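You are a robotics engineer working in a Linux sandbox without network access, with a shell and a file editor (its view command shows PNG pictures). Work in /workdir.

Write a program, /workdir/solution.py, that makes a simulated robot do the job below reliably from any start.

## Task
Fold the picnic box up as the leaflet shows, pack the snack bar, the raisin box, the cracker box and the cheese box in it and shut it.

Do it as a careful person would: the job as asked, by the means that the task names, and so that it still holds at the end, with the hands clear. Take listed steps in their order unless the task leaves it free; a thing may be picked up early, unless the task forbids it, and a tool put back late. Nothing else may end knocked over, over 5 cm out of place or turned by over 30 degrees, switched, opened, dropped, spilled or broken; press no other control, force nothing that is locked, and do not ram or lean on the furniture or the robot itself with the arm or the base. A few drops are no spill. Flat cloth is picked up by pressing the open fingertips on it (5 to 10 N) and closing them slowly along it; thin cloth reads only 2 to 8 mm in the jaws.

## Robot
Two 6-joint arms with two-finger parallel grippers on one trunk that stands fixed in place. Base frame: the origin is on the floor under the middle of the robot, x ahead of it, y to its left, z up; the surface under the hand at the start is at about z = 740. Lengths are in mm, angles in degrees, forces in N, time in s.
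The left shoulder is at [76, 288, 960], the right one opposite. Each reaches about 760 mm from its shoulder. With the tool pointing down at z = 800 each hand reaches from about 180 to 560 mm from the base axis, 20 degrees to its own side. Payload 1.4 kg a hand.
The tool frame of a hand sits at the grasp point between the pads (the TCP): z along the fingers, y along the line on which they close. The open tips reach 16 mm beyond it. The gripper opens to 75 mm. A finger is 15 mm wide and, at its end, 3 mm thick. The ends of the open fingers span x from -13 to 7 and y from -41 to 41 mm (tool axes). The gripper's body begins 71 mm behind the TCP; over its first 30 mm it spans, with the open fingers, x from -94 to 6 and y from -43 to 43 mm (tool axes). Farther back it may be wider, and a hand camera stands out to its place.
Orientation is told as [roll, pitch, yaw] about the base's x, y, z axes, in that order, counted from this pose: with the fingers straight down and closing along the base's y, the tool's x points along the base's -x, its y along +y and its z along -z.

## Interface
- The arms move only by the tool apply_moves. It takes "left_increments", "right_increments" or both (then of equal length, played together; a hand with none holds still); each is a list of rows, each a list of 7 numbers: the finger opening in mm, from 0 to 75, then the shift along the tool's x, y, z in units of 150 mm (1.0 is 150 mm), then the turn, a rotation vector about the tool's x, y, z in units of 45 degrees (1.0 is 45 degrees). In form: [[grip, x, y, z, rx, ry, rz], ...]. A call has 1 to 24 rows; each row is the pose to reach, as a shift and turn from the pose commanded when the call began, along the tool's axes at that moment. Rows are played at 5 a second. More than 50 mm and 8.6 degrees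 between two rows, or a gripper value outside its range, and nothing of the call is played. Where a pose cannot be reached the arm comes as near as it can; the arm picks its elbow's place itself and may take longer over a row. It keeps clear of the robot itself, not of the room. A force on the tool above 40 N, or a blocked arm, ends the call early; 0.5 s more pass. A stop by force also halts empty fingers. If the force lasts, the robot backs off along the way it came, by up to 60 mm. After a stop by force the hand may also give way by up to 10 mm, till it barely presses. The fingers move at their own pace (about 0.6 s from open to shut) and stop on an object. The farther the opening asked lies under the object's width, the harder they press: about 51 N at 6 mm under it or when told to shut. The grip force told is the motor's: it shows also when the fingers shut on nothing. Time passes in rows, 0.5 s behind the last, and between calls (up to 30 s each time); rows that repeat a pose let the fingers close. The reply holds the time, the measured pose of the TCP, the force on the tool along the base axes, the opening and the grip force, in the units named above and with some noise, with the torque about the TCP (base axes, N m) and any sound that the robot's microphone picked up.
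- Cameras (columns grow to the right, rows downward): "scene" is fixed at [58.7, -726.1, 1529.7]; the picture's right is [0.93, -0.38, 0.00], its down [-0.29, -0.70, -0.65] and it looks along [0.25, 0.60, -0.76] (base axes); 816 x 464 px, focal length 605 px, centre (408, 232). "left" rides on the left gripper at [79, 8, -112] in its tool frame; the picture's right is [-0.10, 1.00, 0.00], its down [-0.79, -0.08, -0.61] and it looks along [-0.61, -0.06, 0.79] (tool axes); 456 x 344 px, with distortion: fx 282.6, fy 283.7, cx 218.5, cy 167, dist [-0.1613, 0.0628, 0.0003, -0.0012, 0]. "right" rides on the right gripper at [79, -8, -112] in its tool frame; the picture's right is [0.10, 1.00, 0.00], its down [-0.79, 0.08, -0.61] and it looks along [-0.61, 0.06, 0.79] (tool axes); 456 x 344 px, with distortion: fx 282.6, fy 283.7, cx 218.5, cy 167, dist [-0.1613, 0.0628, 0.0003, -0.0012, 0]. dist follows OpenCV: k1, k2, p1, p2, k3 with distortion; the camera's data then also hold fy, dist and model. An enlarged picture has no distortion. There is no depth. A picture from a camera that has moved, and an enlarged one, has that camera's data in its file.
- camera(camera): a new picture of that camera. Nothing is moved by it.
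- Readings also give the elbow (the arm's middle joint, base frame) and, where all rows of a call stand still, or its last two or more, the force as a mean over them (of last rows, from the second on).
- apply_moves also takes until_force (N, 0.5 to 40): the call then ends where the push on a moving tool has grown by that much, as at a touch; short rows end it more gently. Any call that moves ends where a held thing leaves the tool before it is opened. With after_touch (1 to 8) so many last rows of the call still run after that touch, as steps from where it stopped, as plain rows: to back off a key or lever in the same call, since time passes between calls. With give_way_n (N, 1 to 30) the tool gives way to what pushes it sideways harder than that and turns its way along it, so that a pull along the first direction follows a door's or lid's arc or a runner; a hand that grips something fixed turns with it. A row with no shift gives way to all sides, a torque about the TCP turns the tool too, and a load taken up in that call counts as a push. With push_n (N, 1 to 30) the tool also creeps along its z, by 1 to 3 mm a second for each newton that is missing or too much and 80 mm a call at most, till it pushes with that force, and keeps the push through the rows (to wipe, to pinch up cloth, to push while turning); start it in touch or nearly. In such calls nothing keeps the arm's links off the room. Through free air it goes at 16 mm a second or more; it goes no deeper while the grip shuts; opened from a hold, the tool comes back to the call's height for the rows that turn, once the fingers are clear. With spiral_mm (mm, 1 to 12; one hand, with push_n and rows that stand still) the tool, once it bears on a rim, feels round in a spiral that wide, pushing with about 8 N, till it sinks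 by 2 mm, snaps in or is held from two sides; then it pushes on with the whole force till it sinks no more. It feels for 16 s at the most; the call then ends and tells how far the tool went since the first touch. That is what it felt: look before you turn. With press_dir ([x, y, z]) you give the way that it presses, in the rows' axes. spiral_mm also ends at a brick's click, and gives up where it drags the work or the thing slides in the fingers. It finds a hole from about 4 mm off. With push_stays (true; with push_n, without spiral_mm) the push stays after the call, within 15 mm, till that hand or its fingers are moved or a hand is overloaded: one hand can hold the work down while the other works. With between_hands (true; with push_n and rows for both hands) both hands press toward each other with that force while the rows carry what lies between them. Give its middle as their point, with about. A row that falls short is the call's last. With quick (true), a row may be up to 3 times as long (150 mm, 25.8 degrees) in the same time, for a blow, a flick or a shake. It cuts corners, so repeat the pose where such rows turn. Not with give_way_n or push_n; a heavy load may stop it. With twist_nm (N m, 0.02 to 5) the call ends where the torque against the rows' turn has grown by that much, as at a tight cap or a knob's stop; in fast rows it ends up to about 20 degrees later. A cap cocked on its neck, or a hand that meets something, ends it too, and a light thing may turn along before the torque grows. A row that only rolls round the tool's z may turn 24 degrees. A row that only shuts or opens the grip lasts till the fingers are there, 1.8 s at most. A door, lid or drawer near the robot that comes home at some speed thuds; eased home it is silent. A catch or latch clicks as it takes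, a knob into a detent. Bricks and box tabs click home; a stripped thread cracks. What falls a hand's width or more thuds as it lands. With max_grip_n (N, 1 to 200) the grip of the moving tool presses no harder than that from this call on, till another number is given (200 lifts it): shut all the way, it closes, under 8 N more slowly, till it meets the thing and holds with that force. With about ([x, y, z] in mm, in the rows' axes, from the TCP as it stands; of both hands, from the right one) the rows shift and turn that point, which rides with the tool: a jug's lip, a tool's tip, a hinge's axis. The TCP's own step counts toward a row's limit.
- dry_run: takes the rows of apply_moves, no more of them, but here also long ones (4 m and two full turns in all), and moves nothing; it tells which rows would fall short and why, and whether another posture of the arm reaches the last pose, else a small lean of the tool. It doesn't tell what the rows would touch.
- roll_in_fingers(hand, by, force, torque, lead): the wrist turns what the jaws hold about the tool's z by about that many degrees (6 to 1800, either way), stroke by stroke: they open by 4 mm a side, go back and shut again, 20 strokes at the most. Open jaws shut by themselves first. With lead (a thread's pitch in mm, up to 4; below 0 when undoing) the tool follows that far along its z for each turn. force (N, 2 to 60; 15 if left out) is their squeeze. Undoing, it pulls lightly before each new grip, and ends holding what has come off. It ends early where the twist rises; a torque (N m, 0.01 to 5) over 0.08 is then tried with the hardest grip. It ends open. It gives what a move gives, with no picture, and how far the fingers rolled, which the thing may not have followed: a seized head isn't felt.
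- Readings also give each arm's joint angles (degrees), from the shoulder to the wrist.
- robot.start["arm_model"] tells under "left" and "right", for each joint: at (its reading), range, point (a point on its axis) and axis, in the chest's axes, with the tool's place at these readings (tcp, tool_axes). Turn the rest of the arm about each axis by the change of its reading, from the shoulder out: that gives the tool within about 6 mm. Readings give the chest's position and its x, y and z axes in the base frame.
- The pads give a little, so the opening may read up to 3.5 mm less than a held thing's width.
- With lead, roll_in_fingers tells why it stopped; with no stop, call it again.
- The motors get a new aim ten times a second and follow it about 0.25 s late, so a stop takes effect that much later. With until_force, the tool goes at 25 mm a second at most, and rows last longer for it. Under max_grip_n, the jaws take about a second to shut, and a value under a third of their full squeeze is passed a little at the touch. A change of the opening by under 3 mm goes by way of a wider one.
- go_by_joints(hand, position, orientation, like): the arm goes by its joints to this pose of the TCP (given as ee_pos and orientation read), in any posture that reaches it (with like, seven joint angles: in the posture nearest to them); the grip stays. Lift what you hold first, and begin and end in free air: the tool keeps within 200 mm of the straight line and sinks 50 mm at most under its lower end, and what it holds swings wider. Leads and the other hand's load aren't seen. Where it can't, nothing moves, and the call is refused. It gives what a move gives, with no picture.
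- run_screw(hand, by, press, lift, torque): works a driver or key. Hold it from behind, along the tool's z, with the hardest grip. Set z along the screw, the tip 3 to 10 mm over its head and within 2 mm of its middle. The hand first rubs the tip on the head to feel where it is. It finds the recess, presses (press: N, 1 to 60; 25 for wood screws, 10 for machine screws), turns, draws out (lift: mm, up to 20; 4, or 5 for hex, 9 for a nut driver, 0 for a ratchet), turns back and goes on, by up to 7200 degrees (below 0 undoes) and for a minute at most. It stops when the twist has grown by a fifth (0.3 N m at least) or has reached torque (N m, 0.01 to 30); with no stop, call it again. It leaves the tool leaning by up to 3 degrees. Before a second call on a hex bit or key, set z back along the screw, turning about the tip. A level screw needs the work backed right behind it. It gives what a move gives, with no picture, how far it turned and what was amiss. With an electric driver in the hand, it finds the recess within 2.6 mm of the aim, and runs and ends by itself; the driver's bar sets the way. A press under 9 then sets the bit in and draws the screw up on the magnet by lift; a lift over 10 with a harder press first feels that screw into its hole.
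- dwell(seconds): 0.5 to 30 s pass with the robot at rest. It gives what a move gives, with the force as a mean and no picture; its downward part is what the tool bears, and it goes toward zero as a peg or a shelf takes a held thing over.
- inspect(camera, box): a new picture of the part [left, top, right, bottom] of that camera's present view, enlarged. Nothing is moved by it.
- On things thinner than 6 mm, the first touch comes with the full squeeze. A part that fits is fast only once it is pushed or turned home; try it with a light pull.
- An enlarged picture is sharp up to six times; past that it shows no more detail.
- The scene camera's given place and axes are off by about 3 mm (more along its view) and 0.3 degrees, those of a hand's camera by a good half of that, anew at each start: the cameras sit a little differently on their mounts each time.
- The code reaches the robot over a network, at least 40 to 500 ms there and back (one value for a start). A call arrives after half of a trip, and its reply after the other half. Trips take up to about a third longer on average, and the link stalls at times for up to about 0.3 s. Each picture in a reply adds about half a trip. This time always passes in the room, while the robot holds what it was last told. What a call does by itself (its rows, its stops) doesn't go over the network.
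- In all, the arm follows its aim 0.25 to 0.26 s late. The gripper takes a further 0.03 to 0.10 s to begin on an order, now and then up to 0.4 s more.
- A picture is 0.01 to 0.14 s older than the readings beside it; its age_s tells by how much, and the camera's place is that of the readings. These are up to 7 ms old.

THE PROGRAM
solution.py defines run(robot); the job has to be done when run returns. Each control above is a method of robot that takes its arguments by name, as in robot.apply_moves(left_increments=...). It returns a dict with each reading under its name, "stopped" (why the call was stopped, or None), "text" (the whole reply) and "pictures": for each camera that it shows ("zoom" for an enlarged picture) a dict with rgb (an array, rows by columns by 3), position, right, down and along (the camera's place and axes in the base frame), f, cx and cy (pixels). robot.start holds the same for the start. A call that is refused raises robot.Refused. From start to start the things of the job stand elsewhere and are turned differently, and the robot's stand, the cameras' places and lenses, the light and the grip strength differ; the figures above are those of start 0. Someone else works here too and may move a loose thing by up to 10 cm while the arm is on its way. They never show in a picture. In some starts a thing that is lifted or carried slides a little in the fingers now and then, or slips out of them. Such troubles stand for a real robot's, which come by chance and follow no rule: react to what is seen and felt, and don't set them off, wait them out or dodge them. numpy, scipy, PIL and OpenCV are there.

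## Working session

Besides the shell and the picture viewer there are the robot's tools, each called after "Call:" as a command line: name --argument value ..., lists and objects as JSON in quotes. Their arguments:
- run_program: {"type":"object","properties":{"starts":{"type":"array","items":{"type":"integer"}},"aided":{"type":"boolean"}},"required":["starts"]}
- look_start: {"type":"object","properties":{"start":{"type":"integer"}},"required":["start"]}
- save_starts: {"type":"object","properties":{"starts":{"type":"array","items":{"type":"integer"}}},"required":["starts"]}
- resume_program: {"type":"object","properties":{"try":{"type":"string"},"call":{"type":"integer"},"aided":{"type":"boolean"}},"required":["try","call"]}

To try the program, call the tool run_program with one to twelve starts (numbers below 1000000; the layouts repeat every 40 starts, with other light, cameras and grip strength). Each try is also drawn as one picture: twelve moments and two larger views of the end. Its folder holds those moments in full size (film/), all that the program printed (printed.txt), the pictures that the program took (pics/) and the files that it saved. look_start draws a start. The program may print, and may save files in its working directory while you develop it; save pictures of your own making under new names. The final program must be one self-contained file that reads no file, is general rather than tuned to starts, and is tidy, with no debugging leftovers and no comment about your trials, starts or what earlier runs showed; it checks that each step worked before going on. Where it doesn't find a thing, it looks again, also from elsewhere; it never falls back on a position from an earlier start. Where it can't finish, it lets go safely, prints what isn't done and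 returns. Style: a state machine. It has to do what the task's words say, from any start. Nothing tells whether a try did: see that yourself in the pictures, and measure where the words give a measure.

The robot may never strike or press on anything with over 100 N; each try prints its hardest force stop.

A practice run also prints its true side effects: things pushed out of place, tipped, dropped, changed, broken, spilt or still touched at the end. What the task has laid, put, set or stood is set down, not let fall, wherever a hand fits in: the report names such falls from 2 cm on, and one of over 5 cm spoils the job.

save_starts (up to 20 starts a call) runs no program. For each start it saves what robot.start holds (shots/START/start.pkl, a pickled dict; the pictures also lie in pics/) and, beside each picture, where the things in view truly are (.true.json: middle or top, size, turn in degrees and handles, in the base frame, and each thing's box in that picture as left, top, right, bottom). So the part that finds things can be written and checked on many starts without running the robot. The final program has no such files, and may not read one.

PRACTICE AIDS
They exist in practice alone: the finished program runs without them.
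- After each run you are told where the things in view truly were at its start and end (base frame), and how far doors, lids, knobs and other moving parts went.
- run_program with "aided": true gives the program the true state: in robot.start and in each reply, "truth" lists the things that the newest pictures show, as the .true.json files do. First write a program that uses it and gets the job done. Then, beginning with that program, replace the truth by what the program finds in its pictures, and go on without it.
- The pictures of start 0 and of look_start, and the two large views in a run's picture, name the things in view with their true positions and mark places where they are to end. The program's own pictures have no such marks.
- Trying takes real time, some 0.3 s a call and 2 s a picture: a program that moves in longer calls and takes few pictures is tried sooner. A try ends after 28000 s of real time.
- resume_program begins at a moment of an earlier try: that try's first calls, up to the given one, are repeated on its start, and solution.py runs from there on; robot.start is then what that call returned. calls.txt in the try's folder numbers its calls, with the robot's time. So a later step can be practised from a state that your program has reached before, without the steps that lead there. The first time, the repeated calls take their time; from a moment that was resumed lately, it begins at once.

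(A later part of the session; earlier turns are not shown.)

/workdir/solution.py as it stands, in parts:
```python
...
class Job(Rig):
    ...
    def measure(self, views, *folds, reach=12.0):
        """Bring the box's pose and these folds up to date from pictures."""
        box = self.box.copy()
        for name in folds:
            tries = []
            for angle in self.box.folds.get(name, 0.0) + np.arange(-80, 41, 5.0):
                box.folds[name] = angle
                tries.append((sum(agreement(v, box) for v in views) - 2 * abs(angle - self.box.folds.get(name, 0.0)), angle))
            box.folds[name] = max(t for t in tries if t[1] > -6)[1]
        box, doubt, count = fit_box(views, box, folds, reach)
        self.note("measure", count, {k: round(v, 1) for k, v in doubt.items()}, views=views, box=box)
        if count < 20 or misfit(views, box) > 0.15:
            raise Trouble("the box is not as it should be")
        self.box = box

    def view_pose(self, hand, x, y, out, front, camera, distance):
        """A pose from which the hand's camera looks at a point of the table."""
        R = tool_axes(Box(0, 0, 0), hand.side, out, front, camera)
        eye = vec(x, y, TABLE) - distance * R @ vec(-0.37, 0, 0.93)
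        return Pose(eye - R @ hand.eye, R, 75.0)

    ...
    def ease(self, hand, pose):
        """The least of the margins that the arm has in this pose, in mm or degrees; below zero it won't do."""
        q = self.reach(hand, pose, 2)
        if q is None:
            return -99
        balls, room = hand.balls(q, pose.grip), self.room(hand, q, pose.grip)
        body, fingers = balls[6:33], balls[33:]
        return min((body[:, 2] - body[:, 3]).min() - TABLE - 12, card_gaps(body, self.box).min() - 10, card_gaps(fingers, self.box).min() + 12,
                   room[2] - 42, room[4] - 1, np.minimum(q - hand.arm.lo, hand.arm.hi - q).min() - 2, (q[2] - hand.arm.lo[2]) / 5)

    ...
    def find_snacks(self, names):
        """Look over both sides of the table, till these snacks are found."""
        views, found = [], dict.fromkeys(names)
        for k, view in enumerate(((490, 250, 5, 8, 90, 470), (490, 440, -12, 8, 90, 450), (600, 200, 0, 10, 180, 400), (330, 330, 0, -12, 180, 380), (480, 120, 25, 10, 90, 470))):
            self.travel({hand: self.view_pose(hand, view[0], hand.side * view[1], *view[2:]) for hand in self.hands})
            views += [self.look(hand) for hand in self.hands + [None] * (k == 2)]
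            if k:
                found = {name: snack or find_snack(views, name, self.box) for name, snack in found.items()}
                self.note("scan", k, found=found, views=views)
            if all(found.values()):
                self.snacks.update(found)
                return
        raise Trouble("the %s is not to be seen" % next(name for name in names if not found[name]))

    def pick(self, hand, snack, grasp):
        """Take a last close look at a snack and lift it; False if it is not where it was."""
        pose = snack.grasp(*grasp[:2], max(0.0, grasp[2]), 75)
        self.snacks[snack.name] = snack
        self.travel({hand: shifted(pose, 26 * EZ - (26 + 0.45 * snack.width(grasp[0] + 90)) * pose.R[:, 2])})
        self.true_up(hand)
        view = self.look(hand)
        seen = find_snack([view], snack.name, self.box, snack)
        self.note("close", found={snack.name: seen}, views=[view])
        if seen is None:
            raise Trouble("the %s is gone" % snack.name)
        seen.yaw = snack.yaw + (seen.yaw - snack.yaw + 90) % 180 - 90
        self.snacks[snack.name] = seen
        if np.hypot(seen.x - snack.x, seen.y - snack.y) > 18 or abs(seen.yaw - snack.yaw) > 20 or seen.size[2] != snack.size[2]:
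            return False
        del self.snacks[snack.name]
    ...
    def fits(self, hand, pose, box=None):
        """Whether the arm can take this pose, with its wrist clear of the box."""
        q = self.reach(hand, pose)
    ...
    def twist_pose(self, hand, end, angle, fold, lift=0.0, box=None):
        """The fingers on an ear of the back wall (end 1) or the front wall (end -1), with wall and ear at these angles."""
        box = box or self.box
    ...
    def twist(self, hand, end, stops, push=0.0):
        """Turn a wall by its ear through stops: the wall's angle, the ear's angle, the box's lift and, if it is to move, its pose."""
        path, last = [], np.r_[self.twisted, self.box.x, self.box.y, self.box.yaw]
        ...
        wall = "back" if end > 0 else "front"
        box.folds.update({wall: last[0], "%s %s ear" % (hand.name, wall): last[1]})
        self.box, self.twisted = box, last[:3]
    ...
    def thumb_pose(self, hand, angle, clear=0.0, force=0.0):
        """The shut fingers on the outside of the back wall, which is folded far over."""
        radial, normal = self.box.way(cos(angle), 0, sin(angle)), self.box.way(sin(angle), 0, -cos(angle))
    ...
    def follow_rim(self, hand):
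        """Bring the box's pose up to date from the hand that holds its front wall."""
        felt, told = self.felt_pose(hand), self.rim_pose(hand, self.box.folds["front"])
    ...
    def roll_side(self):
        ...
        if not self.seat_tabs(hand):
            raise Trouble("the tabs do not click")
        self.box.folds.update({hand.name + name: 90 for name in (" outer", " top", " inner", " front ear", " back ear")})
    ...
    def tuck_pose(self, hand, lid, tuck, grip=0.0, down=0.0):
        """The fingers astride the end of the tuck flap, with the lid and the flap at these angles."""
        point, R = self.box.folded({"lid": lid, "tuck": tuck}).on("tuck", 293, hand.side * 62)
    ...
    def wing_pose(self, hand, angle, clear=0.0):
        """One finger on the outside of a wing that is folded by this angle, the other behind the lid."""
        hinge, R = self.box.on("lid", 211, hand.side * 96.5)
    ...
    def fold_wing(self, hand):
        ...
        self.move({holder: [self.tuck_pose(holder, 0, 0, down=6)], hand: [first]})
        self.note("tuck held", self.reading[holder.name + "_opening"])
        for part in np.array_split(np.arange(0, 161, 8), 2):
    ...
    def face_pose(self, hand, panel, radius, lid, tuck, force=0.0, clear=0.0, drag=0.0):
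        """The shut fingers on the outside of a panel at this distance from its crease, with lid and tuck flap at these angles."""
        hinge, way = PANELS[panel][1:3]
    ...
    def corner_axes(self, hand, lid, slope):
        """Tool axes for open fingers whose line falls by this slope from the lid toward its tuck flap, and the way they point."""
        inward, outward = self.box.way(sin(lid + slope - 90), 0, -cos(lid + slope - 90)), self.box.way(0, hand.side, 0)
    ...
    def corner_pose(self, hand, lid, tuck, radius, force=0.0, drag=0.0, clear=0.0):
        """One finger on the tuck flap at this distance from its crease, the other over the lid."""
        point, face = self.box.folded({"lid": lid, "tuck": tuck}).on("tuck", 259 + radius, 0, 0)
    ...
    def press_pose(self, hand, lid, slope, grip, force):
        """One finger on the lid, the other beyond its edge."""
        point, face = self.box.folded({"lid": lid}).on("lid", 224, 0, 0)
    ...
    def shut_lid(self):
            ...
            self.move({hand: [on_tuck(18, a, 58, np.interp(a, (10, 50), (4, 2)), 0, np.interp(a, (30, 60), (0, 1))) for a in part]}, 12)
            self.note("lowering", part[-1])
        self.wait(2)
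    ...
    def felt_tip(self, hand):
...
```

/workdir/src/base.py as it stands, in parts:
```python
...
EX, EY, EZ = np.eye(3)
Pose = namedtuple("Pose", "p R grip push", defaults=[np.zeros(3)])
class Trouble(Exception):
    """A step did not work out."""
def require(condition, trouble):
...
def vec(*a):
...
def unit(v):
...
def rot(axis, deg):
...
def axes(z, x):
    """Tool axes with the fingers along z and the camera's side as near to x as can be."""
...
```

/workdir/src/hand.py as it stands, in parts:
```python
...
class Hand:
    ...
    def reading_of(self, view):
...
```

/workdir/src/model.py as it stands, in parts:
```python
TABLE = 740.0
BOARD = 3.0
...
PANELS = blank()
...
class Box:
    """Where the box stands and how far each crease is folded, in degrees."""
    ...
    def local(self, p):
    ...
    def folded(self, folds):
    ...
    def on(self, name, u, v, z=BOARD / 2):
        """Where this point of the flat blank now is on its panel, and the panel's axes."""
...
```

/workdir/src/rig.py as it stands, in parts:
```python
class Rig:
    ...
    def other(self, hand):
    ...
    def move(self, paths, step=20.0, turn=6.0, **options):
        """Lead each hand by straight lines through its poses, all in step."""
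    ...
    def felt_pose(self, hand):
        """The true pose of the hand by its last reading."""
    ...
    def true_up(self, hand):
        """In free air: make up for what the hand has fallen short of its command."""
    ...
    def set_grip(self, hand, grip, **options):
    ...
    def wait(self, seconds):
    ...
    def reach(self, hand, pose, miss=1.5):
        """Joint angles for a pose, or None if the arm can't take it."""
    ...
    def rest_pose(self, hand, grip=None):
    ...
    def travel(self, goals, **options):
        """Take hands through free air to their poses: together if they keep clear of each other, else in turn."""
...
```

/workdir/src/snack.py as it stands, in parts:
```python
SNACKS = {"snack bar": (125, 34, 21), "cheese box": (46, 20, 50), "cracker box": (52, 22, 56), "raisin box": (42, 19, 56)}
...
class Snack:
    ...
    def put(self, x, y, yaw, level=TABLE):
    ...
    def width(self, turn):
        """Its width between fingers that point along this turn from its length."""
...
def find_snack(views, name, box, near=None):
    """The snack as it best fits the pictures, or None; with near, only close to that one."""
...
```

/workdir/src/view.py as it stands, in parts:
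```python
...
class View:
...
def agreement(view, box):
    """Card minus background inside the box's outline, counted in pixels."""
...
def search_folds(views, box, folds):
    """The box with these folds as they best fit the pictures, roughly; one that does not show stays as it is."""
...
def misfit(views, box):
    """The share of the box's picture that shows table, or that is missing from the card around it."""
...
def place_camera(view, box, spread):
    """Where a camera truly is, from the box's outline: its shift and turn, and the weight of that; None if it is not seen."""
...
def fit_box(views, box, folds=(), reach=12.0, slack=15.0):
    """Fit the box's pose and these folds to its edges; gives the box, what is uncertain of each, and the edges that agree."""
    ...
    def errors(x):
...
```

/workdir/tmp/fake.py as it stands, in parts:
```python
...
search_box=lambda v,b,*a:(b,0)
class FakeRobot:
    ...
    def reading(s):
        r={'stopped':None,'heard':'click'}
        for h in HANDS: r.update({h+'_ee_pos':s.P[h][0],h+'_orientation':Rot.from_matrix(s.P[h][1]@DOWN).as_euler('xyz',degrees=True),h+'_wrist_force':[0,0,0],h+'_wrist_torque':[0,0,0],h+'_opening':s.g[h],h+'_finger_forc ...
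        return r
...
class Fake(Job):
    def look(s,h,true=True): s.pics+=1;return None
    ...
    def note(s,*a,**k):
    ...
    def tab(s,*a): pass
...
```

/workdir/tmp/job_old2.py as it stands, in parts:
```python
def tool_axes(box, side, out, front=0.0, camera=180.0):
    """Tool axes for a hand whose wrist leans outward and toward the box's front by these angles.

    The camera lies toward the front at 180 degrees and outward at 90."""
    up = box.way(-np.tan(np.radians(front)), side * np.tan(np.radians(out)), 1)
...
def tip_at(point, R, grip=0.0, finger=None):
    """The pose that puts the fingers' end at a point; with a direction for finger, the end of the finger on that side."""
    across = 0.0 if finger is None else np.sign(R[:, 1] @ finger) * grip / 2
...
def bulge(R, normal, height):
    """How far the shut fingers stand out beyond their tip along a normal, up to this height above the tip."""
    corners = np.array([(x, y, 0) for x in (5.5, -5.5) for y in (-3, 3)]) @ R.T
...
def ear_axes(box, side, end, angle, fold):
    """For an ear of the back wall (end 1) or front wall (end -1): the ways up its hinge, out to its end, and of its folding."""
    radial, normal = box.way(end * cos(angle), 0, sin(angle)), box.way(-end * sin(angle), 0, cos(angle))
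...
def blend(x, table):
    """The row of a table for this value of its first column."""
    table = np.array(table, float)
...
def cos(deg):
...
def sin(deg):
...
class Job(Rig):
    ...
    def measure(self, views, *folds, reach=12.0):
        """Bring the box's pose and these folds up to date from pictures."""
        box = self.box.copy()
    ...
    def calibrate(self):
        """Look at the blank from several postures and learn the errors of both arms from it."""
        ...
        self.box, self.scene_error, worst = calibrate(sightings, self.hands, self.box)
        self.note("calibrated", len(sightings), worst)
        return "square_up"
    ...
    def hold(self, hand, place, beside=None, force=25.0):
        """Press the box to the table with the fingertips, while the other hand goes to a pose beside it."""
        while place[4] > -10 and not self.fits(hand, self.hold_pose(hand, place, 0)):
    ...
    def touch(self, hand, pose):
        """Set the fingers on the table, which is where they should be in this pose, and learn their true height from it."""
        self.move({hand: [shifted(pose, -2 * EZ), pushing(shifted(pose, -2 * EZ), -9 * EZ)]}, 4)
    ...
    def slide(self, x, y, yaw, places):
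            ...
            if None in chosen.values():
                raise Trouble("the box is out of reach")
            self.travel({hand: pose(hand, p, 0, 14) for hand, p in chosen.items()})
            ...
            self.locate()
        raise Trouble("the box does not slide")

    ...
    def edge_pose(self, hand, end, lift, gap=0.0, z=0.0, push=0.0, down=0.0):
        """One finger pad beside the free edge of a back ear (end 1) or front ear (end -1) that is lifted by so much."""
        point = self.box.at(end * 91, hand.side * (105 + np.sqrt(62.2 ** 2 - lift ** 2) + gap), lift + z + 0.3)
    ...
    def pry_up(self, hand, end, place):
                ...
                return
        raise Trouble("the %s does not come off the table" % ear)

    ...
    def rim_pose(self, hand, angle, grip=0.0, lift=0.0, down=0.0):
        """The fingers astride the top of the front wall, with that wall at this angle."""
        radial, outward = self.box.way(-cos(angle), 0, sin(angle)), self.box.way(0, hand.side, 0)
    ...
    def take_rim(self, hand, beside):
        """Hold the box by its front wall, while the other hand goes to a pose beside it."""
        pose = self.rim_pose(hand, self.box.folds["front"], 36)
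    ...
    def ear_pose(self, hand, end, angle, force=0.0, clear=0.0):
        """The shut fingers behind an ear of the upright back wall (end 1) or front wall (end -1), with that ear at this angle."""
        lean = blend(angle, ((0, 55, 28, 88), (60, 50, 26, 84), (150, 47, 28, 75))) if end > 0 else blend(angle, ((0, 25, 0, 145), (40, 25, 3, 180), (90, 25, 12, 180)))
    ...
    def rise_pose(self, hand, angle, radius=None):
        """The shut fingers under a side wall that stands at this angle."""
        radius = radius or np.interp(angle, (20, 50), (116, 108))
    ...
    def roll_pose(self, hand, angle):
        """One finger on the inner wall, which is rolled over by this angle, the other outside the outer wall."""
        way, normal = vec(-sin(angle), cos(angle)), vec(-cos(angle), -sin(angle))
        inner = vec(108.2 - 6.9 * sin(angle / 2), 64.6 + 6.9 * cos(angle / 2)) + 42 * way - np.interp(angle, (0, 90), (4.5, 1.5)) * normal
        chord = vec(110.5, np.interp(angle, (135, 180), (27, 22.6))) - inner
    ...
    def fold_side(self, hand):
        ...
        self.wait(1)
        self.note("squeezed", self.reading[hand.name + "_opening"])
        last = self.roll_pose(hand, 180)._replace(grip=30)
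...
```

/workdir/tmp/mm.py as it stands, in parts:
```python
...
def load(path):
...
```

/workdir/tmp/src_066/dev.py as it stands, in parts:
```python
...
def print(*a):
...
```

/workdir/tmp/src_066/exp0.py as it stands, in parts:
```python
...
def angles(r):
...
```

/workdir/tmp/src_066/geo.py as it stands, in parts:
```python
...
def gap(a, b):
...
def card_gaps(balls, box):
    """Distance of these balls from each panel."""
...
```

```bash
cd /workdir && cat src/view.py src/snack.py
```

```text
def chroma(rgb):
    r, g, b = cv2.GaussianBlur(rgb.astype(np.float32), (0, 0), 0.7).transpose(2, 0, 1)
    return np.log((r + 6) / (b + 6)), np.log((g + 6) / (r + 6)), (r + g + b) / 3, (r + g) / 2 - b


def colour_cast(rgb):
    """How far a camera's picture of the blue table is off its plain colour; None if it shows too little of it."""
    warm, green, light, _ = chroma(rgb)
    blue = (green - warm > 0.14) & (light > 40)
    if blue.mean() < 0.05:
        return None
    return np.median(warm[blue]) + 0.25, np.median(green[blue]) - 0.15


class View:
    """One picture with its camera; R takes the base frame to the camera's axes."""

    def __init__(self, picture, cast=None):
        self.rgb = picture["rgb"]
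        self.R = Rot.from_matrix([picture["right"], picture["down"], picture["along"]]).as_matrix()
        self.p = np.array(picture["position"], float)
        self.f = vec(picture["f"], picture.get("fy", picture["f"]))
        self.centre = vec(picture["cx"], picture["cy"]) - 0.5
        self.dist = np.array(picture.get("dist", np.zeros(5)), float)
        self.size = vec(*self.rgb.shape[1::-1])
        cast = cast or colour_cast(self.rgb) or (0, 0)
        warm, green, self.light, self.yellow = chroma(self.rgb)
        self.warm, self.green = warm - cast[0], green - cast[1]
        self.card = ((self.warm > 0.65) & (self.green > -0.45) & (self.green < -0.08)).astype(np.float32)
        self.table = ((self.green - self.warm > 0.2) & (self.warm > -0.6) & (self.green < 0.32)).astype(np.float32)
        plain = np.median(self.light[self.table > 0]) if self.table.any() else 90
        self.bare = np.maximum(self.table, (self.warm < 0.45) & (self.light > plain))

    def project(self, points, R=None, p=None):
        """Pixels of these points, and which of them lie in the picture."""
        c = (points - (self.p if p is None else p)) @ (self.R if R is None else R).T
        xy = c[:, :2] / np.maximum(c[:, 2:], 1.0)
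        r2 = (xy * xy).sum(1, keepdims=True)
        k1, k2, p1, p2, _ = self.dist
        near = np.minimum(r2, 2.0)
        swirl = 2 * xy[:, :1] * xy[:, 1:] * vec(p1, p2) + (near + 2 * xy * xy) * vec(p2, p1)
        px = (xy * (1 + k1 * near + k2 * near * near) + swirl) * self.f + self.centre
        return px, (c[:, 2] > 20) & (r2[:, 0] < 2) & (px > 2).all(1) & (px < self.size - 3).all(1)

    def rays(self, px):
        K = np.array([[self.f[0], 0, self.centre[0]], [0, self.f[1], self.centre[1]], [0, 0, 1]])
        xy = cv2.undistortPoints(np.asarray(px, float).reshape(-1, 1, 2), K, self.dist).reshape(-1, 2)
        return np.c_[xy, np.ones(len(xy))] @ self.R

    def on_level(self, px, z):
        d = self.rays(px)
        return self.p + d * ((z - self.p[2]) / d[:, 2:])


def sample(image, px):
    px = px.astype(np.float32)
    if px.ndim == 2:
        return image[tuple(np.clip(np.round(px[:, ::-1]).astype(int), 0, np.array(image.shape[:2]) - 1).T)]
    return cv2.remap(image, px[..., 0], px[..., 1], cv2.INTER_LINEAR, borderMode=cv2.BORDER_REPLICATE)


def depth_to_card(origin, points, Rs, ts, skip=None):
    """For the ray to each point, the share of its length at which it first meets a panel."""
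    first = np.full(len(points), np.inf)
    for i, name in enumerate(NAMES):
        o, d = (origin - ts[i]) @ Rs[i], (points - origin) @ Rs[i]
        k = (BOARD / 2 - o[2]) / np.where(np.abs(d[:, 2]) < 1e-6, 1e-6, d[:, 2])
        hit = (k > 0) & within(PANELS[name][3], o[:2] + k[:, None] * d[:, :2], 0.5)
        if skip is not None:
            hit &= skip != i
        first = np.where(hit, np.minimum(first, k), first)
    return first


def find_edges(view, box, reach, R=None, p=None):
    """Look for the box's outline within reach (mm) of where it is expected: panels, flat points, pixels, normals."""
    eye = view.p if p is None else p
    Rs, ts = box.frames()
    Rp, tp = Rs[EDGE_PANEL], ts[EDGE_PANEL]
    above = np.einsum("ij,ij->i", eye - tp, Rp[:, :, 2]) - BOARD / 2
    flat = np.c_[EDGE_AT + EDGE_CREASE[:, None] * EDGE_NORMAL, np.where(above > 0, BOARD, 0.0)]
    points = np.einsum("nij,nj->ni", Rp, flat) + tp
    out = np.einsum("nij,nj->ni", Rp[:, :, :2], EDGE_NORMAL)
    px, seen = view.project(points, R, p)
    far = np.linalg.norm(points - eye, axis=1)
    along = view.project(points + np.cross(Rp[:, :, 2], out), R, p)[0] - px
    normal = np.c_[along[:, 1], -along[:, 0]] / (np.linalg.norm(along, axis=1)[:, None] + 1e-9)
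    across = ((view.project(points + out, R, p)[0] - px) * normal).sum(1)
    normal *= np.sign(across)[:, None]
    scale = view.f[0] / far
    seen &= np.abs(across) > 0.2 * scale
    seen &= depth_to_card(eye, points, Rs, ts, EDGE_PANEL) > 1 - 4 / far
    seen &= np.isinf(depth_to_card(eye, points + 6 * out, Rs, ts))
    i = np.flatnonzero(seen)
    if len(i) == 0:
        return i, flat[i], px[i], normal[i], scale[i]
    span = np.clip(reach * scale[i], 2.5, 60)[:, None]
    steps = np.arange(-int(span.max()) - 2, int(span.max()) + 3, 1.0)
    line = px[i, None] + normal[i, None] * steps[:, None]
    drop = sample(view.yellow, line - 0.7 * normal[i, None]) - sample(view.yellow, line + 0.7 * normal[i, None])
    beyond = line + normal[i, None] * (3 + 2.2 * scale[i, None, None])
    good = (sample(view.card, line - 2.5 * normal[i, None]) > 0.5) & (sample(view.table, beyond) > 0.5)
    score = np.where(good & (np.abs(steps) <= span), drop * np.exp(-0.5 * (steps / span) ** 2), 0)
    k = np.clip(score.argmax(1), 1, len(steps) - 2)
    a, b, c = (drop[np.arange(len(i)), k + j] for j in (-1, 0, 1))
    shift = steps[k] + np.clip(0.5 * (a - c) / np.minimum(a - 2 * b + c, -1e-3), -1, 1)
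    found = score.max(1) > 7
    i, shift = i[found], shift[found]
    return EDGE_PANEL[i], flat[i], px[i] + normal[i] * shift[:, None], normal[i], scale[i]


def edge_errors(view, edges, frames, R=None, p=None):
    """How far the outline lies from the edges found, in units of what is to be expected."""
    panel, flat, px, normal, scale = edges
    points = np.einsum("nij,nj->ni", frames[0][panel], flat) + frames[1][panel]
    return ((view.project(points, R, p)[0] - px) * normal).sum(1) / np.hypot(0.5, 0.5 * scale)


def settle(errors, x, spread, soft=1.5, rounds=3):
    """Robust least squares of errors(x), with x held to zero by its spread; also gives the weight of the result."""
    for _ in range(rounds):
        e = errors(x)
        J = np.column_stack([(errors(x + d) - e) / 1e-3 for d in np.eye(len(x)) * 1e-3])
        w = 1 / (1 + (e / soft) ** 2)
        weight = J.T @ (J * w[:, None]) + np.diag(1 / spread ** 2)
        x = x - np.linalg.solve(weight, J.T @ (w * e) + x / spread ** 2)
    return x, weight


def box_mask(view, box):
    """The pixels that the box covers."""
    mask = np.zeros(view.card.shape, np.uint8)
    for R, t, name in zip(*box.frames(), NAMES):
        corners = PANELS[name][3]
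        rim = np.linspace(corners, np.roll(corners, -1, 0), 3, endpoint=False).transpose(1, 0, 2).reshape(-1, 2)
        px = view.project(np.c_[rim, np.full(len(rim), BOARD / 2)] @ R.T + t)[0]
        cv2.fillPoly(mask, [np.round(np.clip(px, -2000, 3000)).astype(np.int32)], 1)
    return mask


def agreement(view, box):
    """Card minus background inside the box's outline, counted in pixels."""
    inside = box_mask(view, box) > 0
    return view.card[inside].sum() - view.bare[inside].sum()


def search_folds(views, box, folds):
    """The box with these folds as they best fit the pictures, roughly; one that does not show stays as it is."""
    for name in folds:
        angles = [a for a in box.folds[name] + np.arange(-160, 120, 5.0) if (-36 if "ear" in name else -6) < a < 104]
        box = box.folded({name: max(angles, key=lambda a: sum(agreement(v, box.folded({name: a})) for v in views) - 2.5 * abs(a - box.folds[name]))})
    return box


def misfit(views, box):
    """The share of the box's picture that shows table, or that is missing from the card around it."""
    wrong, right = 0, 1
    for view in views:
        mask, blur = box_mask(view, box), np.ones((7, 7), np.uint8)
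        around = cv2.dilate(mask, blur, iterations=5) - cv2.dilate(mask, blur, iterations=2)
        wrong += (view.table * cv2.erode(mask, blur)).sum() + (view.card * around).sum()
        right += (view.card * mask).sum()
    return wrong / right


def search_box(views, box, reach, turn):
    """The pose within this reach and turn of the given one that best fits the pictures, roughly, and how well."""
    Rs, ts = Box(0, 0, 0, box.folds).frames()
    inner = np.einsum("nij,nj->ni", Rs[EDGE_PANEL, :, :2], EDGE_AT - 9 * EDGE_NORMAL) + ts[EDGE_PANEL]
    outer = np.einsum("nij,nj->ni", Rs[EDGE_PANEL, :, :2], EDGE_AT + 9 * EDGE_NORMAL) + ts[EDGE_PANEL]
    best, step = box.copy(), max(reach / 14, 4.0)
    while True:
        shifts = np.arange(-reach, reach + 0.1, step)
        shifts = np.array([(x, y, 0) for x in shifts for y in shifts]) + vec(best.x, best.y, 0)
        clear = [np.isinf(depth_to_card(v.p, outer @ rot(EZ, best.yaw).T + vec(best.x, best.y, 0), *best.frames())) for v in views]
        found = []
        for yaw in best.yaw + np.linspace(-turn, turn, 2 * int(np.ceil(turn * 3 / step)) + 1):
            score = np.zeros(len(shifts))
            for view, free in zip(views, clear):
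                for points, sign in ((inner[free][::3], 1), (inner[~free][::12], 1), (outer[free][::3], -1)):
                    px, seen = view.project((points @ rot(EZ, yaw).T + shifts[:, None]).reshape(-1, 3))
                    score += sign * (seen * sample(view.card - view.table, px)).reshape(len(shifts), -1).sum(1)
            found.append((score.max(), *shifts[score.argmax(), :2], yaw))
        score, best.x, best.y, best.yaw = max(found)
        if step <= 4:
            return best, score
        reach, turn, step = 1.5 * step, step / 2, max(step / 3, 4.0)


def moved_camera(view, x):
    """The camera's axes and place after a shift and a turn (degrees) about a point before it."""
    turn = expm(np.radians(x[3:]))
    pivot = view.p + 150 * view.R[2]
    return view.R @ turn.T, pivot + x[:3] + turn @ (view.p - pivot)


def place_camera(view, box, spread):
    """Where a camera truly is, from the box's outline: its shift and turn, and the weight of that; None if it is not seen."""
    seeming, pivot, frames = search_box([view], box, 56, 8)[0], view.p + 150 * view.R[2], box.frames()
    x = np.r_[box.at(*seeming.local(pivot)) - pivot, 0, 0, box.yaw - seeming.yaw]
    for reach in (24, 16, 10, 6, 3, 2):
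        edges = find_edges(view, box, reach, *moved_camera(view, x))
        if len(edges[0]) < 35:
            return None
        x, weight = settle(lambda y: edge_errors(view, edges, frames, *moved_camera(view, y)), x, spread, max(1.5, reach / 2))
    if np.median(np.abs(edge_errors(view, edges, frames, *moved_camera(view, x)))) > 0.8:
        return None
    return x, weight


def fit_box(views, box, folds=(), reach=12.0, slack=15.0):
    """Fit the box's pose and these folds to its edges; gives the box, what is uncertain of each, and the edges that agree."""
    spread = np.r_[slack, slack, slack / 3, np.full(len(folds), 12.0), np.tile([0.3, 0.3, 1.0, 0.3, 0.3, 0.3], len(views))]
    n = 3 + len(folds)

    def posed(x):
        new = Box(box.x + x[0], box.y + x[1], box.yaw + x[2], box.folds)
        new.folds.update({name: box.folds[name] + d for name, d in zip(folds, x[3:])})
        return new, [moved_camera(v, y) for v, y in zip(views, x[n:].reshape(-1, 6))]

    def errors(x):
        new, cameras = posed(x)
        frames = new.frames()
        return np.concatenate([edge_errors(v, e, frames, *c) for v, e, c in zip(views, edges, cameras)])

    x = np.zeros(len(spread))
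    for r in (reach, reach * 0.6, reach * 0.3, 2):
        new, cameras = posed(x)
        edges = [find_edges(v, new, max(r, 2), *c) for v, c in zip(views, cameras)]
        x, weight = settle(errors, x, spread, max(1.5, r / 2))
    doubt = np.sqrt(np.diag(np.linalg.inv(weight)))
    return posed(x)[0], dict(zip(("x", "y", "yaw", *folds), doubt)), int((np.abs(errors(x)) < 2).sum())


SNACKS = {"snack bar": (125, 34, 21), "cheese box": (46, 20, 50), "cracker box": (52, 22, 56), "raisin box": (42, 19, 56)}
UNKNOWN = 0.125


class Snack:
    """A snack as a block: its middle, its turn, its length, width and height as it lies, and the level under it."""

    def __init__(self, name, x, y, yaw, size=None, level=TABLE):
        self.name, self.x, self.y, self.yaw, self.level = name, x, y, yaw, level
        self.size = vec(*(SNACKS[name] if size is None else size))

    def put(self, x, y, yaw, level=TABLE):
        return Snack(self.name, x, y, yaw, self.size, level)

    def points(self, local):
        return local @ rot(EZ, self.yaw).T + vec(self.x, self.y, self.level + self.size[2] / 2)

    def balls(self):
        radius = self.size.min() / 2
        grid = np.meshgrid(*[np.linspace(radius - half, half - radius, int(np.ceil(half / radius * 1.5 - 0.5))) for half in self.size / 2])
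        centres = self.points(np.column_stack([g.ravel() for g in grid]))
        return np.c_[centres, np.full(len(centres), radius + 2)]

    def width(self, turn):
        """Its width between fingers that point along this turn from its length."""
        return self.size[1 - round(turn / 90) % 2]

    def grasp(self, turn, lean, near, grip):
        """The fingers astride it, with the wrist leaning toward this turn from its length and nearer to that end by so much."""
        heading = rot(EZ, self.yaw + turn) @ EX
        R = axes(-cos(lean) * EZ - sin(lean) * heading, heading)
        pads = vec(self.x, self.y, self.level + max(15.5, self.size[2] - 22)) + near * heading
        return Pose(pads - 4 * R[:, 2], R, min(75.0, self.width(turn) + grip))

    def corners(self, grow=0.0):
        """The corners of its hull; the bar's wrapper is flat at both ends, and a carton's edges are blunt."""
        cuts = ((13, 0, 0), (0, 1, 9)) if self.name == "snack bar" else ((2, 0, 0), (0, 2, 0), (0, 0, 2))
        signs = np.array([(x, y, z) for x in (-1, 1) for y in (-1, 1) for z in (-1, 1)])
        return self.points(np.vstack([signs * (self.size / 2 - cut + grow) for cut in cuts]))


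def colours(view):
    """Which pixels have the colour of each snack, which that of the bare table, and which are bright."""
    px, seen = view.project(np.array([(x, y, TABLE) for x in range(200, 760, 16) for y in range(-600, 600, 16)]))
    px = px[seen & (sample(view.table, px) > 0)]
    warm, light = (np.median(sample(image, px)) if len(px) > 10 else plain for image, plain in ((view.warm, -0.25), (view.light, 90)))
    return {"raisin box": (view.green < -0.48) & (view.warm > 0.4) & (view.green + 0.5 * view.warm < -0.05),
            "cheese box": (view.green > 0.24) & (view.green + view.warm > 0.24),
            "cracker box": (view.warm < warm - 0.24) & (view.light > 22),
            "snack bar": (view.warm > 0.55) & (view.green > -0.38) & (view.green < 0),
            "table": (view.table > 0) & (np.abs(view.warm - warm) < 0.14) & (view.light < 1.3 * light),
            "bright": view.light > 0.75 * light}


def hull_mask(view, points, shape, origin=0.0, scale=1.0):
    mask = np.zeros(shape, np.uint8)
    px = (view.project(points)[0] - origin + 0.5) * scale - 0.5
    cv2.fillConvexPoly(mask, cv2.convexHull(np.round(np.clip(px, -2000, 3000) * 8).astype(np.int32)), 1, shift=3)
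    return mask


def snack_evidence(view, name, box):
    """Which pixels have the snack's colour, and for each pixel how much speaks for its showing the snack."""
    covered = cv2.dilate(box_mask(view, box), np.ones((9, 9), np.uint8)) > 0
    kinds = colours(view)
    own = kinds[name] & ~(covered & (name == "snack bar"))
    evidence = np.where(kinds["bright"], 0.5, UNKNOWN).astype(np.float32)
    evidence[view.card > 0] = 0.3
    evidence[(view.card > 0) & covered] = -0.6
    evidence[kinds["table"] | kinds["raisin box"] | kinds["cheese box"] | kinds["cracker box"]] = -1
    evidence[own] = 1
    return own, evidence


def match_snack(views, evidence, snack, sizes, yaws, reach, step):
    """Of these sizes and turns, and the places within reach, the snack that covers most evidence."""
    steps = np.arange(-reach, reach + 0.1, step)
    shifts = np.array([(x, y, 0) for x in steps for y in steps])
    centre, crops, found = snack.points(np.zeros((1, 3))), [], []
    for view, image in zip(views, evidence):
        middle = view.project(centre)[0][0]
        scale = np.linalg.norm(centre - view.p) / view.f[0] / max(step / 2, 0.6)
        moved = (view.project(centre + shifts)[0] - middle) * scale
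        half, margin = int(0.8 * np.linalg.norm(snack.size) / max(step / 2, 0.6)), min(int(np.abs(moved).max()) + 2, 80)
        origin = middle - (half + margin) / scale
        warp = np.c_[np.eye(2) * scale, -origin * scale]
        crops.append((cv2.warpAffine(image, warp, (2 * (half + margin) + 1,) * 2), middle - half / scale, scale, moved + margin, half))
    for size in sizes:
        for yaw in yaws:
            trial, score = Snack(snack.name, snack.x, snack.y, yaw, size, snack.level), 0
            for view, (crop, origin, scale, moved, half) in zip(views, crops):
                mask = hull_mask(view, trial.corners(), (2 * half + 1,) * 2, origin + 0.5 - 0.5 / scale, scale)
                score = score + sample(cv2.matchTemplate(crop, mask.astype(np.float32), cv2.TM_CCORR), moved[None])[0]
            found.append((score.max(), trial.put(*(centre[0] + shifts[score.argmax()])[:2], yaw, snack.level)))
    return max(found, key=lambda pair: pair[0])[1]


def snack_quality(view, own, evidence, snack):
    """How well a picture bears a snack out, from 0 to 1."""
    inside, near, around = (hull_mask(view, snack.corners(grow), own.shape) > 0 for grow in (-1.5, 4, 12))
    ring = around & ~near
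    if view.project(snack.corners(-3))[1].mean() < 0.5 or inside.sum() < 30 or own[inside].mean() < (0.4 if snack.name == "snack bar" else 0.04):
        return 0.0
    return min(1 - 2 * (evidence[inside] < 0).mean() - (evidence[inside] == UNKNOWN).mean() * 0.6, 0.3 + (evidence[ring] < 0).mean() - 3 * own[ring].mean())


def fit_snack(views, seen, snack, sizes, turn, reach):
    """The snack of one of these sizes that best fits the pictures, within this turn and reach, and how well it does."""
    shown = [i for i, view in enumerate(views) if view.project(snack.points(np.zeros((1, 3))))[1][0]]
    if not shown:
        return 0.0, snack
    showing, evidence, fits = [views[i] for i in shown], [seen[i][1] for i in shown], []
    for size in sizes:
        fit = match_snack(showing, evidence, snack, [size], snack.yaw + np.arange(-turn, turn + 1, 12.0), reach, 4)
        for fine in ((12, 6, 2), (5, 3, 1)):
            fit = match_snack(showing, evidence, fit, [size], fit.yaw + np.linspace(-fine[0], fine[0], 9), *fine[1:])
        fits.append((sum(image[hull_mask(view, fit.corners(), image.shape) > 0].sum() for view, image in zip(showing, evidence)), fit))
    snack = fits[-1][1] if fits[-1][0] > 1.12 * fits[0][0] else fits[0][1]
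    return max(snack_quality(views[i], *seen[i], snack) for i in shown), snack


def find_snack(views, name, box, near=None):
    """The snack as it best fits the pictures, or None; with near, only close to that one."""
    seen, places, found = [snack_evidence(view, name, box) for view in views], [], []
    if near:
        quality, snack = fit_snack(views, seen, near, [near.size], 12, 12)
        if quality > 0.7:
            return snack
        found.append((quality, snack))
    for view, (own, _) in zip(views, seen):
        stats, centres = cv2.connectedComponentsWithStats(cv2.morphologyEx(own.astype(np.uint8), cv2.MORPH_CLOSE, np.ones((7, 7), np.uint8)))[2:]
        for area, place in zip(stats[1:, 4], view.on_level(centres, TABLE + 0.65 * SNACKS[name][2])[1:]):
            area = area * (np.linalg.norm(place - view.p) / view.f[0]) ** 2
            if (place - view.p) @ view.R[2] > 0 and 120 < place[0] < 860 and abs(place[1]) < 680 and (1500 if name == "snack bar" else 150) < area < 12000:
                places.append((area, *place[:2]))
    if near:
        places = [place for place in places if np.hypot(place[1] - near.x, place[2] - near.y) < 150]
    length, width, height = SNACKS[name]
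    sizes = [(length, width, height)] + [(height, length, width)] * (name != "snack bar")
    while places and len(found) < 7:
        snack = Snack(name, *max(places)[1:], 0)
        places = [place for place in places if np.hypot(place[1] - snack.x, place[2] - snack.y) > 35]
        quality, snack = fit_snack(views, seen, snack, sizes, 84, 36)
        found.append((quality - 0.1 * bool(near), snack))
    quality, snack = max(found, key=lambda pair: pair[0], default=(0, None))
    return snack if quality > (0.3 if near else 0.55) else None
```

```bash
cd /workdir && cp src/job.py tmp/job_old2.py && cat > src/skills.py <<'EOF'


def tool_axes(box, side, out, front=0.0, camera=180.0):
    """Tool axes for a hand whose wrist leans outward and toward the box's front by these angles.

    The camera lies toward the front at 180 degrees and outward at 90."""
    up = box.way(-np.tan(np.radians(front)), side * np.tan(np.radians(out)), 1)
    return axes(-up, box.way(cos(camera), side * sin(camera), 0))


def tip_at(point, R, grip=0.0, finger=None):
    """The pose that puts the fingers' end at a point; with a direction for finger, the end of the finger on that side."""
    across = 0.0 if finger is None else np.sign(R[:, 1] @ finger) * grip / 2
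    return Pose(point - R @ vec(-1.5, across, 16), R, grip)


def tip_of(pose):
    return pose.p + pose.R @ vec(-1.5, 0, 16)


def shifted(pose, shift):
    return pose._replace(p=pose.p + shift)


def drawn_back(pose, distance):
    return shifted(pose, -distance * pose.R[:, 2])


def pushing(pose, force=np.zeros(3)):
    return pose._replace(push=force)


def bulge(R, normal, height):
    """How far the shut fingers stand out beyond their tip along a normal, up to this height above the tip."""
    corners = np.array([(x, y, 0) for x in (5.5, -5.5) for y in (-3, 3)]) @ R.T
    edges = np.array([(x, y, -1) for x in (0, -1) for y in (-0.15, 0.15)]) @ R.T
    return (np.vstack([corners, corners + edges * height / edges[:, 2:]]) @ normal).max()


def wall_and_ear(hand, end):
    """The names of the back wall (end 1) or the front wall (end -1), and of its ear on this hand's side."""
    wall = "back" if end > 0 else "front"
    return wall, "%s %s ear" % (hand.name, wall)


def ear_axes(box, side, end, angle, fold):
    """For an ear of the back wall (end 1) or front wall (end -1): the ways up its hinge, out to its end, and of its folding."""
    radial, normal = box.way(end * cos(angle), 0, sin(angle)), box.way(-end * sin(angle), 0, cos(angle))
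    outward = box.way(0, side, 0)
    return radial, cos(fold) * outward + sin(fold) * normal, cos(fold) * normal - sin(fold) * outward


def square(turn):
    return 90 * round(turn / 90)


def blend(x, table):
    """The row of a table for this value of its first column."""
    table = np.array(table, float)
    return [np.interp(x, table[:, 0], column) for column in table.T[1:]]


class Looking(Rig):
    """Finds the box and the snacks."""

    def view_pose(self, hand, x, y, out, front, camera, distance):
        """A pose from which the hand's camera looks at a point of the table."""
        R = tool_axes(Box(0, 0, 0), hand.side, out, front, camera)
        eye = vec(x, y, TABLE) - distance * R @ vec(-0.37, 0, 0.93)
        return Pose(eye - R @ hand.eye, R, 75.0)

    def lookout(self, hand):
        """A pose from which the hand's camera sees its side of the box."""
        poses = [self.view_pose(hand, self.box.x + u, self.box.y + hand.side * v, 15, front, 100, 300)
                 for u, v, front in ((-30, 110, 0), (-50, 130, 8), (-50, 150, 18), (-20, 200, 0))]
        return max(poses, key=lambda pose: min(45, *self.room(hand, self.reach(hand, pose, 999), 75)[1:3] - (0, 10)))

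    def measure(self, views, *folds):
        """Bring the box's pose and these folds up to date from pictures."""
        box, count = fit_box(views, search_folds(views, self.box, folds), folds)
        self.note("measure", count, folds, views=views, box=box)
        require(count >= 20 and misfit(views, box) < 0.15, "the box is not as it should be")
        self.box = box

    def glance(self, hand, *folds):
        """Look at the box from one side, while the other hand holds it."""
        self.travel({hand: self.lookout(hand)})
        self.measure([self.look(hand)], *folds)

    def locate(self, *folds, guesses=(), views=()):
        """Look for the box from both sides. Guesses are other angles that its folds may have."""
        self.travel({hand: self.lookout(hand) for hand in self.hands})
        views = [self.look(hand) for hand in self.hands] + list(views)
        boxes = [self.box] + [self.box.folded(dict(zip(folds, angles))) for angles in guesses]
        boxes = [search_folds(views, search_box(views, box, 130, 36), folds) for box in boxes]
        self.box = max(boxes, key=lambda box: sum(agreement(view, box) for view in views))
        self.measure(views, *folds)

    def learn_errors(self):
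        """Look at the flat blank from several postures, and learn the errors of both arms and all cameras from it."""
        scene = self.look(None, False)
        sightings = [(None, None, scene, place_camera(scene, self.box, vec(15, 15, 15, 2, 2, 2)))]
        for view in ((0, 90, 12, 0, 90, 330), (-60, 130, 20, 25, 110, 275), (10, 160, 5, 0, 140, 290),
                     (110, 130, 20, 0, 180, 260), (70, 110, 42, 0, 180, 295), (150, 120, 15, 30, 170, 280)):
            goals = {}
            for hand in self.hands:
                for away in range(0, 241, 40):
                    pose = self.view_pose(hand, self.box.x + view[0] + away, self.box.y + hand.side * view[1], *view[2:])
                    q = self.reach(hand, pose, 8)
                    if q is not None and (self.room(hand, q, 75)[[0, 2]] > (75, 50)).all():
                        goals[hand] = pose
                        break
            if goals:
                self.travel(goals)
                self.wait(0.5)
            for hand in goals:
                seen = self.look(hand, False)
                sightings.append((hand, hand.reading_of(seen), seen, place_camera(seen, self.box, vec(15, 15, 15, 5, 5, 5))))
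        sightings = [(*sighting[:3], *sighting[3]) for sighting in sightings if sighting[3]]
        require(len(sightings) >= 8, "the blank is not seen well enough")
        self.box, self.scene_error, errors = calibrate(sightings, self.hands, self.box)
        good = Counter(sighting[0] for sighting, error in zip(sightings, errors) if error < 5)
        self.note("calibrated", len(sightings), errors)
        require(all(good[hand] >= 4 for hand in self.hands), "the pictures of the blank disagree")

    def find_snacks(self):
        """Look over both sides of the table, from more and more places, till the place of every snack is known."""
        views = []
        for k, view in enumerate(((490, 250, 5, 8, 90, 470), (490, 440, -12, 8, 90, 450), (600, 200, 0, 10, 180, 400),
                                  (330, 330, 0, -12, 180, 380), (480, 120, 25, 10, 90, 470))):
            missing = [name for name in SNACKS if name not in self.snacks]
            if not missing:
                return
            self.travel({hand: self.view_pose(hand, view[0], hand.side * view[1], *view[2:]) for hand in self.hands})
            views += [self.look(hand) for hand in self.hands + [None] * (k == 2)]
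            if k:
                found = {name: find_snack(views, name, self.box) for name in missing}
                self.note("scan", k, found=found, views=views)
                self.snacks.update({name: snack for name, snack in found.items() if snack})
        for name in SNACKS:
            require(name in self.snacks, "the %s is not to be seen" % name)


class Carrying(Looking):
    """Picks the snacks up and sets them down."""

    carried = None

    def ease(self, hand, pose):
        """The least of the margins that the arm has in this pose, in mm or degrees; below zero it won't do."""
        q = self.reach(hand, pose, 2)
        if q is None:
            return -99
        balls, room = hand.balls(q, pose.grip), self.room(hand, q, pose.grip)
        body, fingers = balls[6:33], balls[33:]
        return min((body[:, 2] - body[:, 3]).min() - TABLE - 12, card_gaps(body, self.box).min() - 10, card_gaps(fingers, self.box).min() + 12,
                   room[2] - 42, room[4] - 1, np.minimum(q - hand.arm.lo, hand.arm.hi - q).min() - 2, room[5] / 5)

    def choose_grasp(self, snack, goals, turns, leans, shares):
        """How well a snack can be taken to one of these goals, and the hand, the grasp and the goal that suit best."""
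        hand = self.hands[int(snack.y < 0)]
        grasps = [(abs(turn - square(turn)) / 4 + snack.width(turn) / 15 + leans.index(lean) / 2 + 12 * abs(share),
                   turn, lean, share * snack.width(turn + 90)) for turn in turns for lean in leans for share in shares if snack.width(turn) < 58]
        best = (-60, hand, None, None)
        del self.snacks[snack.name]
        for cost, turn, lean, near in sorted(grasps):
            if 20 - cost <= best[0]:
                break
            take = min(12, self.ease(hand, snack.grasp(turn, lean, near, 32))) - cost
            for rank, goal in enumerate(goals):
                if take + 8 - rank / 10 <= best[0]:
                    break
                score = take + min(8, self.ease(hand, goal.grasp(square(turn), lean, near, 10))) - rank / 10
                if score > best[0]:
                    best = (score, hand, (turn, lean, near), goal)
        self.snacks[snack.name] = snack
        return best

    def pick(self, hand, snack, grasp):
        """Take a last close look at a snack and lift it."""
        name, self.worker = snack.name, hand
        require(grasp, "the %s is out of reach" % name)
        pose = snack.grasp(*grasp[:2], max(0.0, grasp[2]), 75)
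        self.travel({hand: shifted(drawn_back(pose, 26 + 0.45 * snack.width(grasp[0] + 90)), 26 * EZ)})
        self.true_up(hand)
        del self.snacks[name]
        view = self.look(hand)
        seen = find_snack([view], name, self.box, snack)
        self.note("close", found={name: seen}, views=[view])
        require(seen, "the %s is gone" % name)
        seen.yaw = snack.yaw + (seen.yaw - snack.yaw + 90) % 180 - 90
        if np.hypot(seen.x - snack.x, seen.y - snack.y) > 18 or abs(seen.yaw - snack.yaw) > 20 or seen.size[2] != snack.size[2]:
            self.snacks[name] = seen
            raise Trouble("the %s is not where it was" % name)
        pose = seen.grasp(*grasp, 32)
        self.move({hand: [shifted(drawn_back(pose, 36), 16 * EZ), drawn_back(pose, 20), pose]}, 11)
        self.set_grip(hand, 0, max_grip_n=6 if name == "snack bar" else 14)
        held = seen.put(seen.x, seen.y, seen.yaw + grasp[0] - square(grasp[0]), seen.level)
        self.carried, hand.load = (held, grasp), np.c_[(held.balls()[:, :3] - pose.p) @ pose.R, held.balls()[:, 3]]
        self.move({hand: [shifted(pose._replace(grip=0), 26 * EZ)]}, 13)
        self.note("picked", name, grasp, self.opening(hand))
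        require(-4.5 < self.opening(hand) - seen.width(grasp[0]) < 4, "the %s is not well in the fingers" % name)

    def place(self, hand, goal, height):
        """Come over the goal at this height, and set the carried snack down on it."""
        turn, lean, near = self.carried[1]
        pose = goal.grasp(square(turn), lean, near, 12)
        shut = pose._replace(grip=0)
        self.travel({hand: shifted(shut, height * EZ)})
        self.true_up(hand)
        self.move({hand: [shifted(shut, z * EZ) for z in (10, 4, -1)]}, 14)
        self.note("placed", self.opening(hand))
        require(self.opening(hand) > 12, "the %s has slipped from the fingers" % goal.name)
        self.set_grip(hand, pose.grip, max_grip_n=200)
        self.carried, hand.load, self.snacks[goal.name] = None, hand.load[:0], goal
        self.move({hand: [shifted(pose, (height + 30) * EZ)]}, 16)

    def put_back(self, hand):
        """Set the carried snack down where it was taken, if it is still in the fingers."""
        with suppress(Trouble):
            if self.opening(hand) > 12:
                self.move({hand: [shifted(hand.pose(), 30 * EZ)]}, 15)
                self.place(hand, self.carried[0], 26)
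        self.carried, hand.load = None, hand.load[:0]

    def park(self, snack):
        """Move a snack to the side of the table, and turn it so that it can be packed from there."""
        side = np.sign(snack.y)
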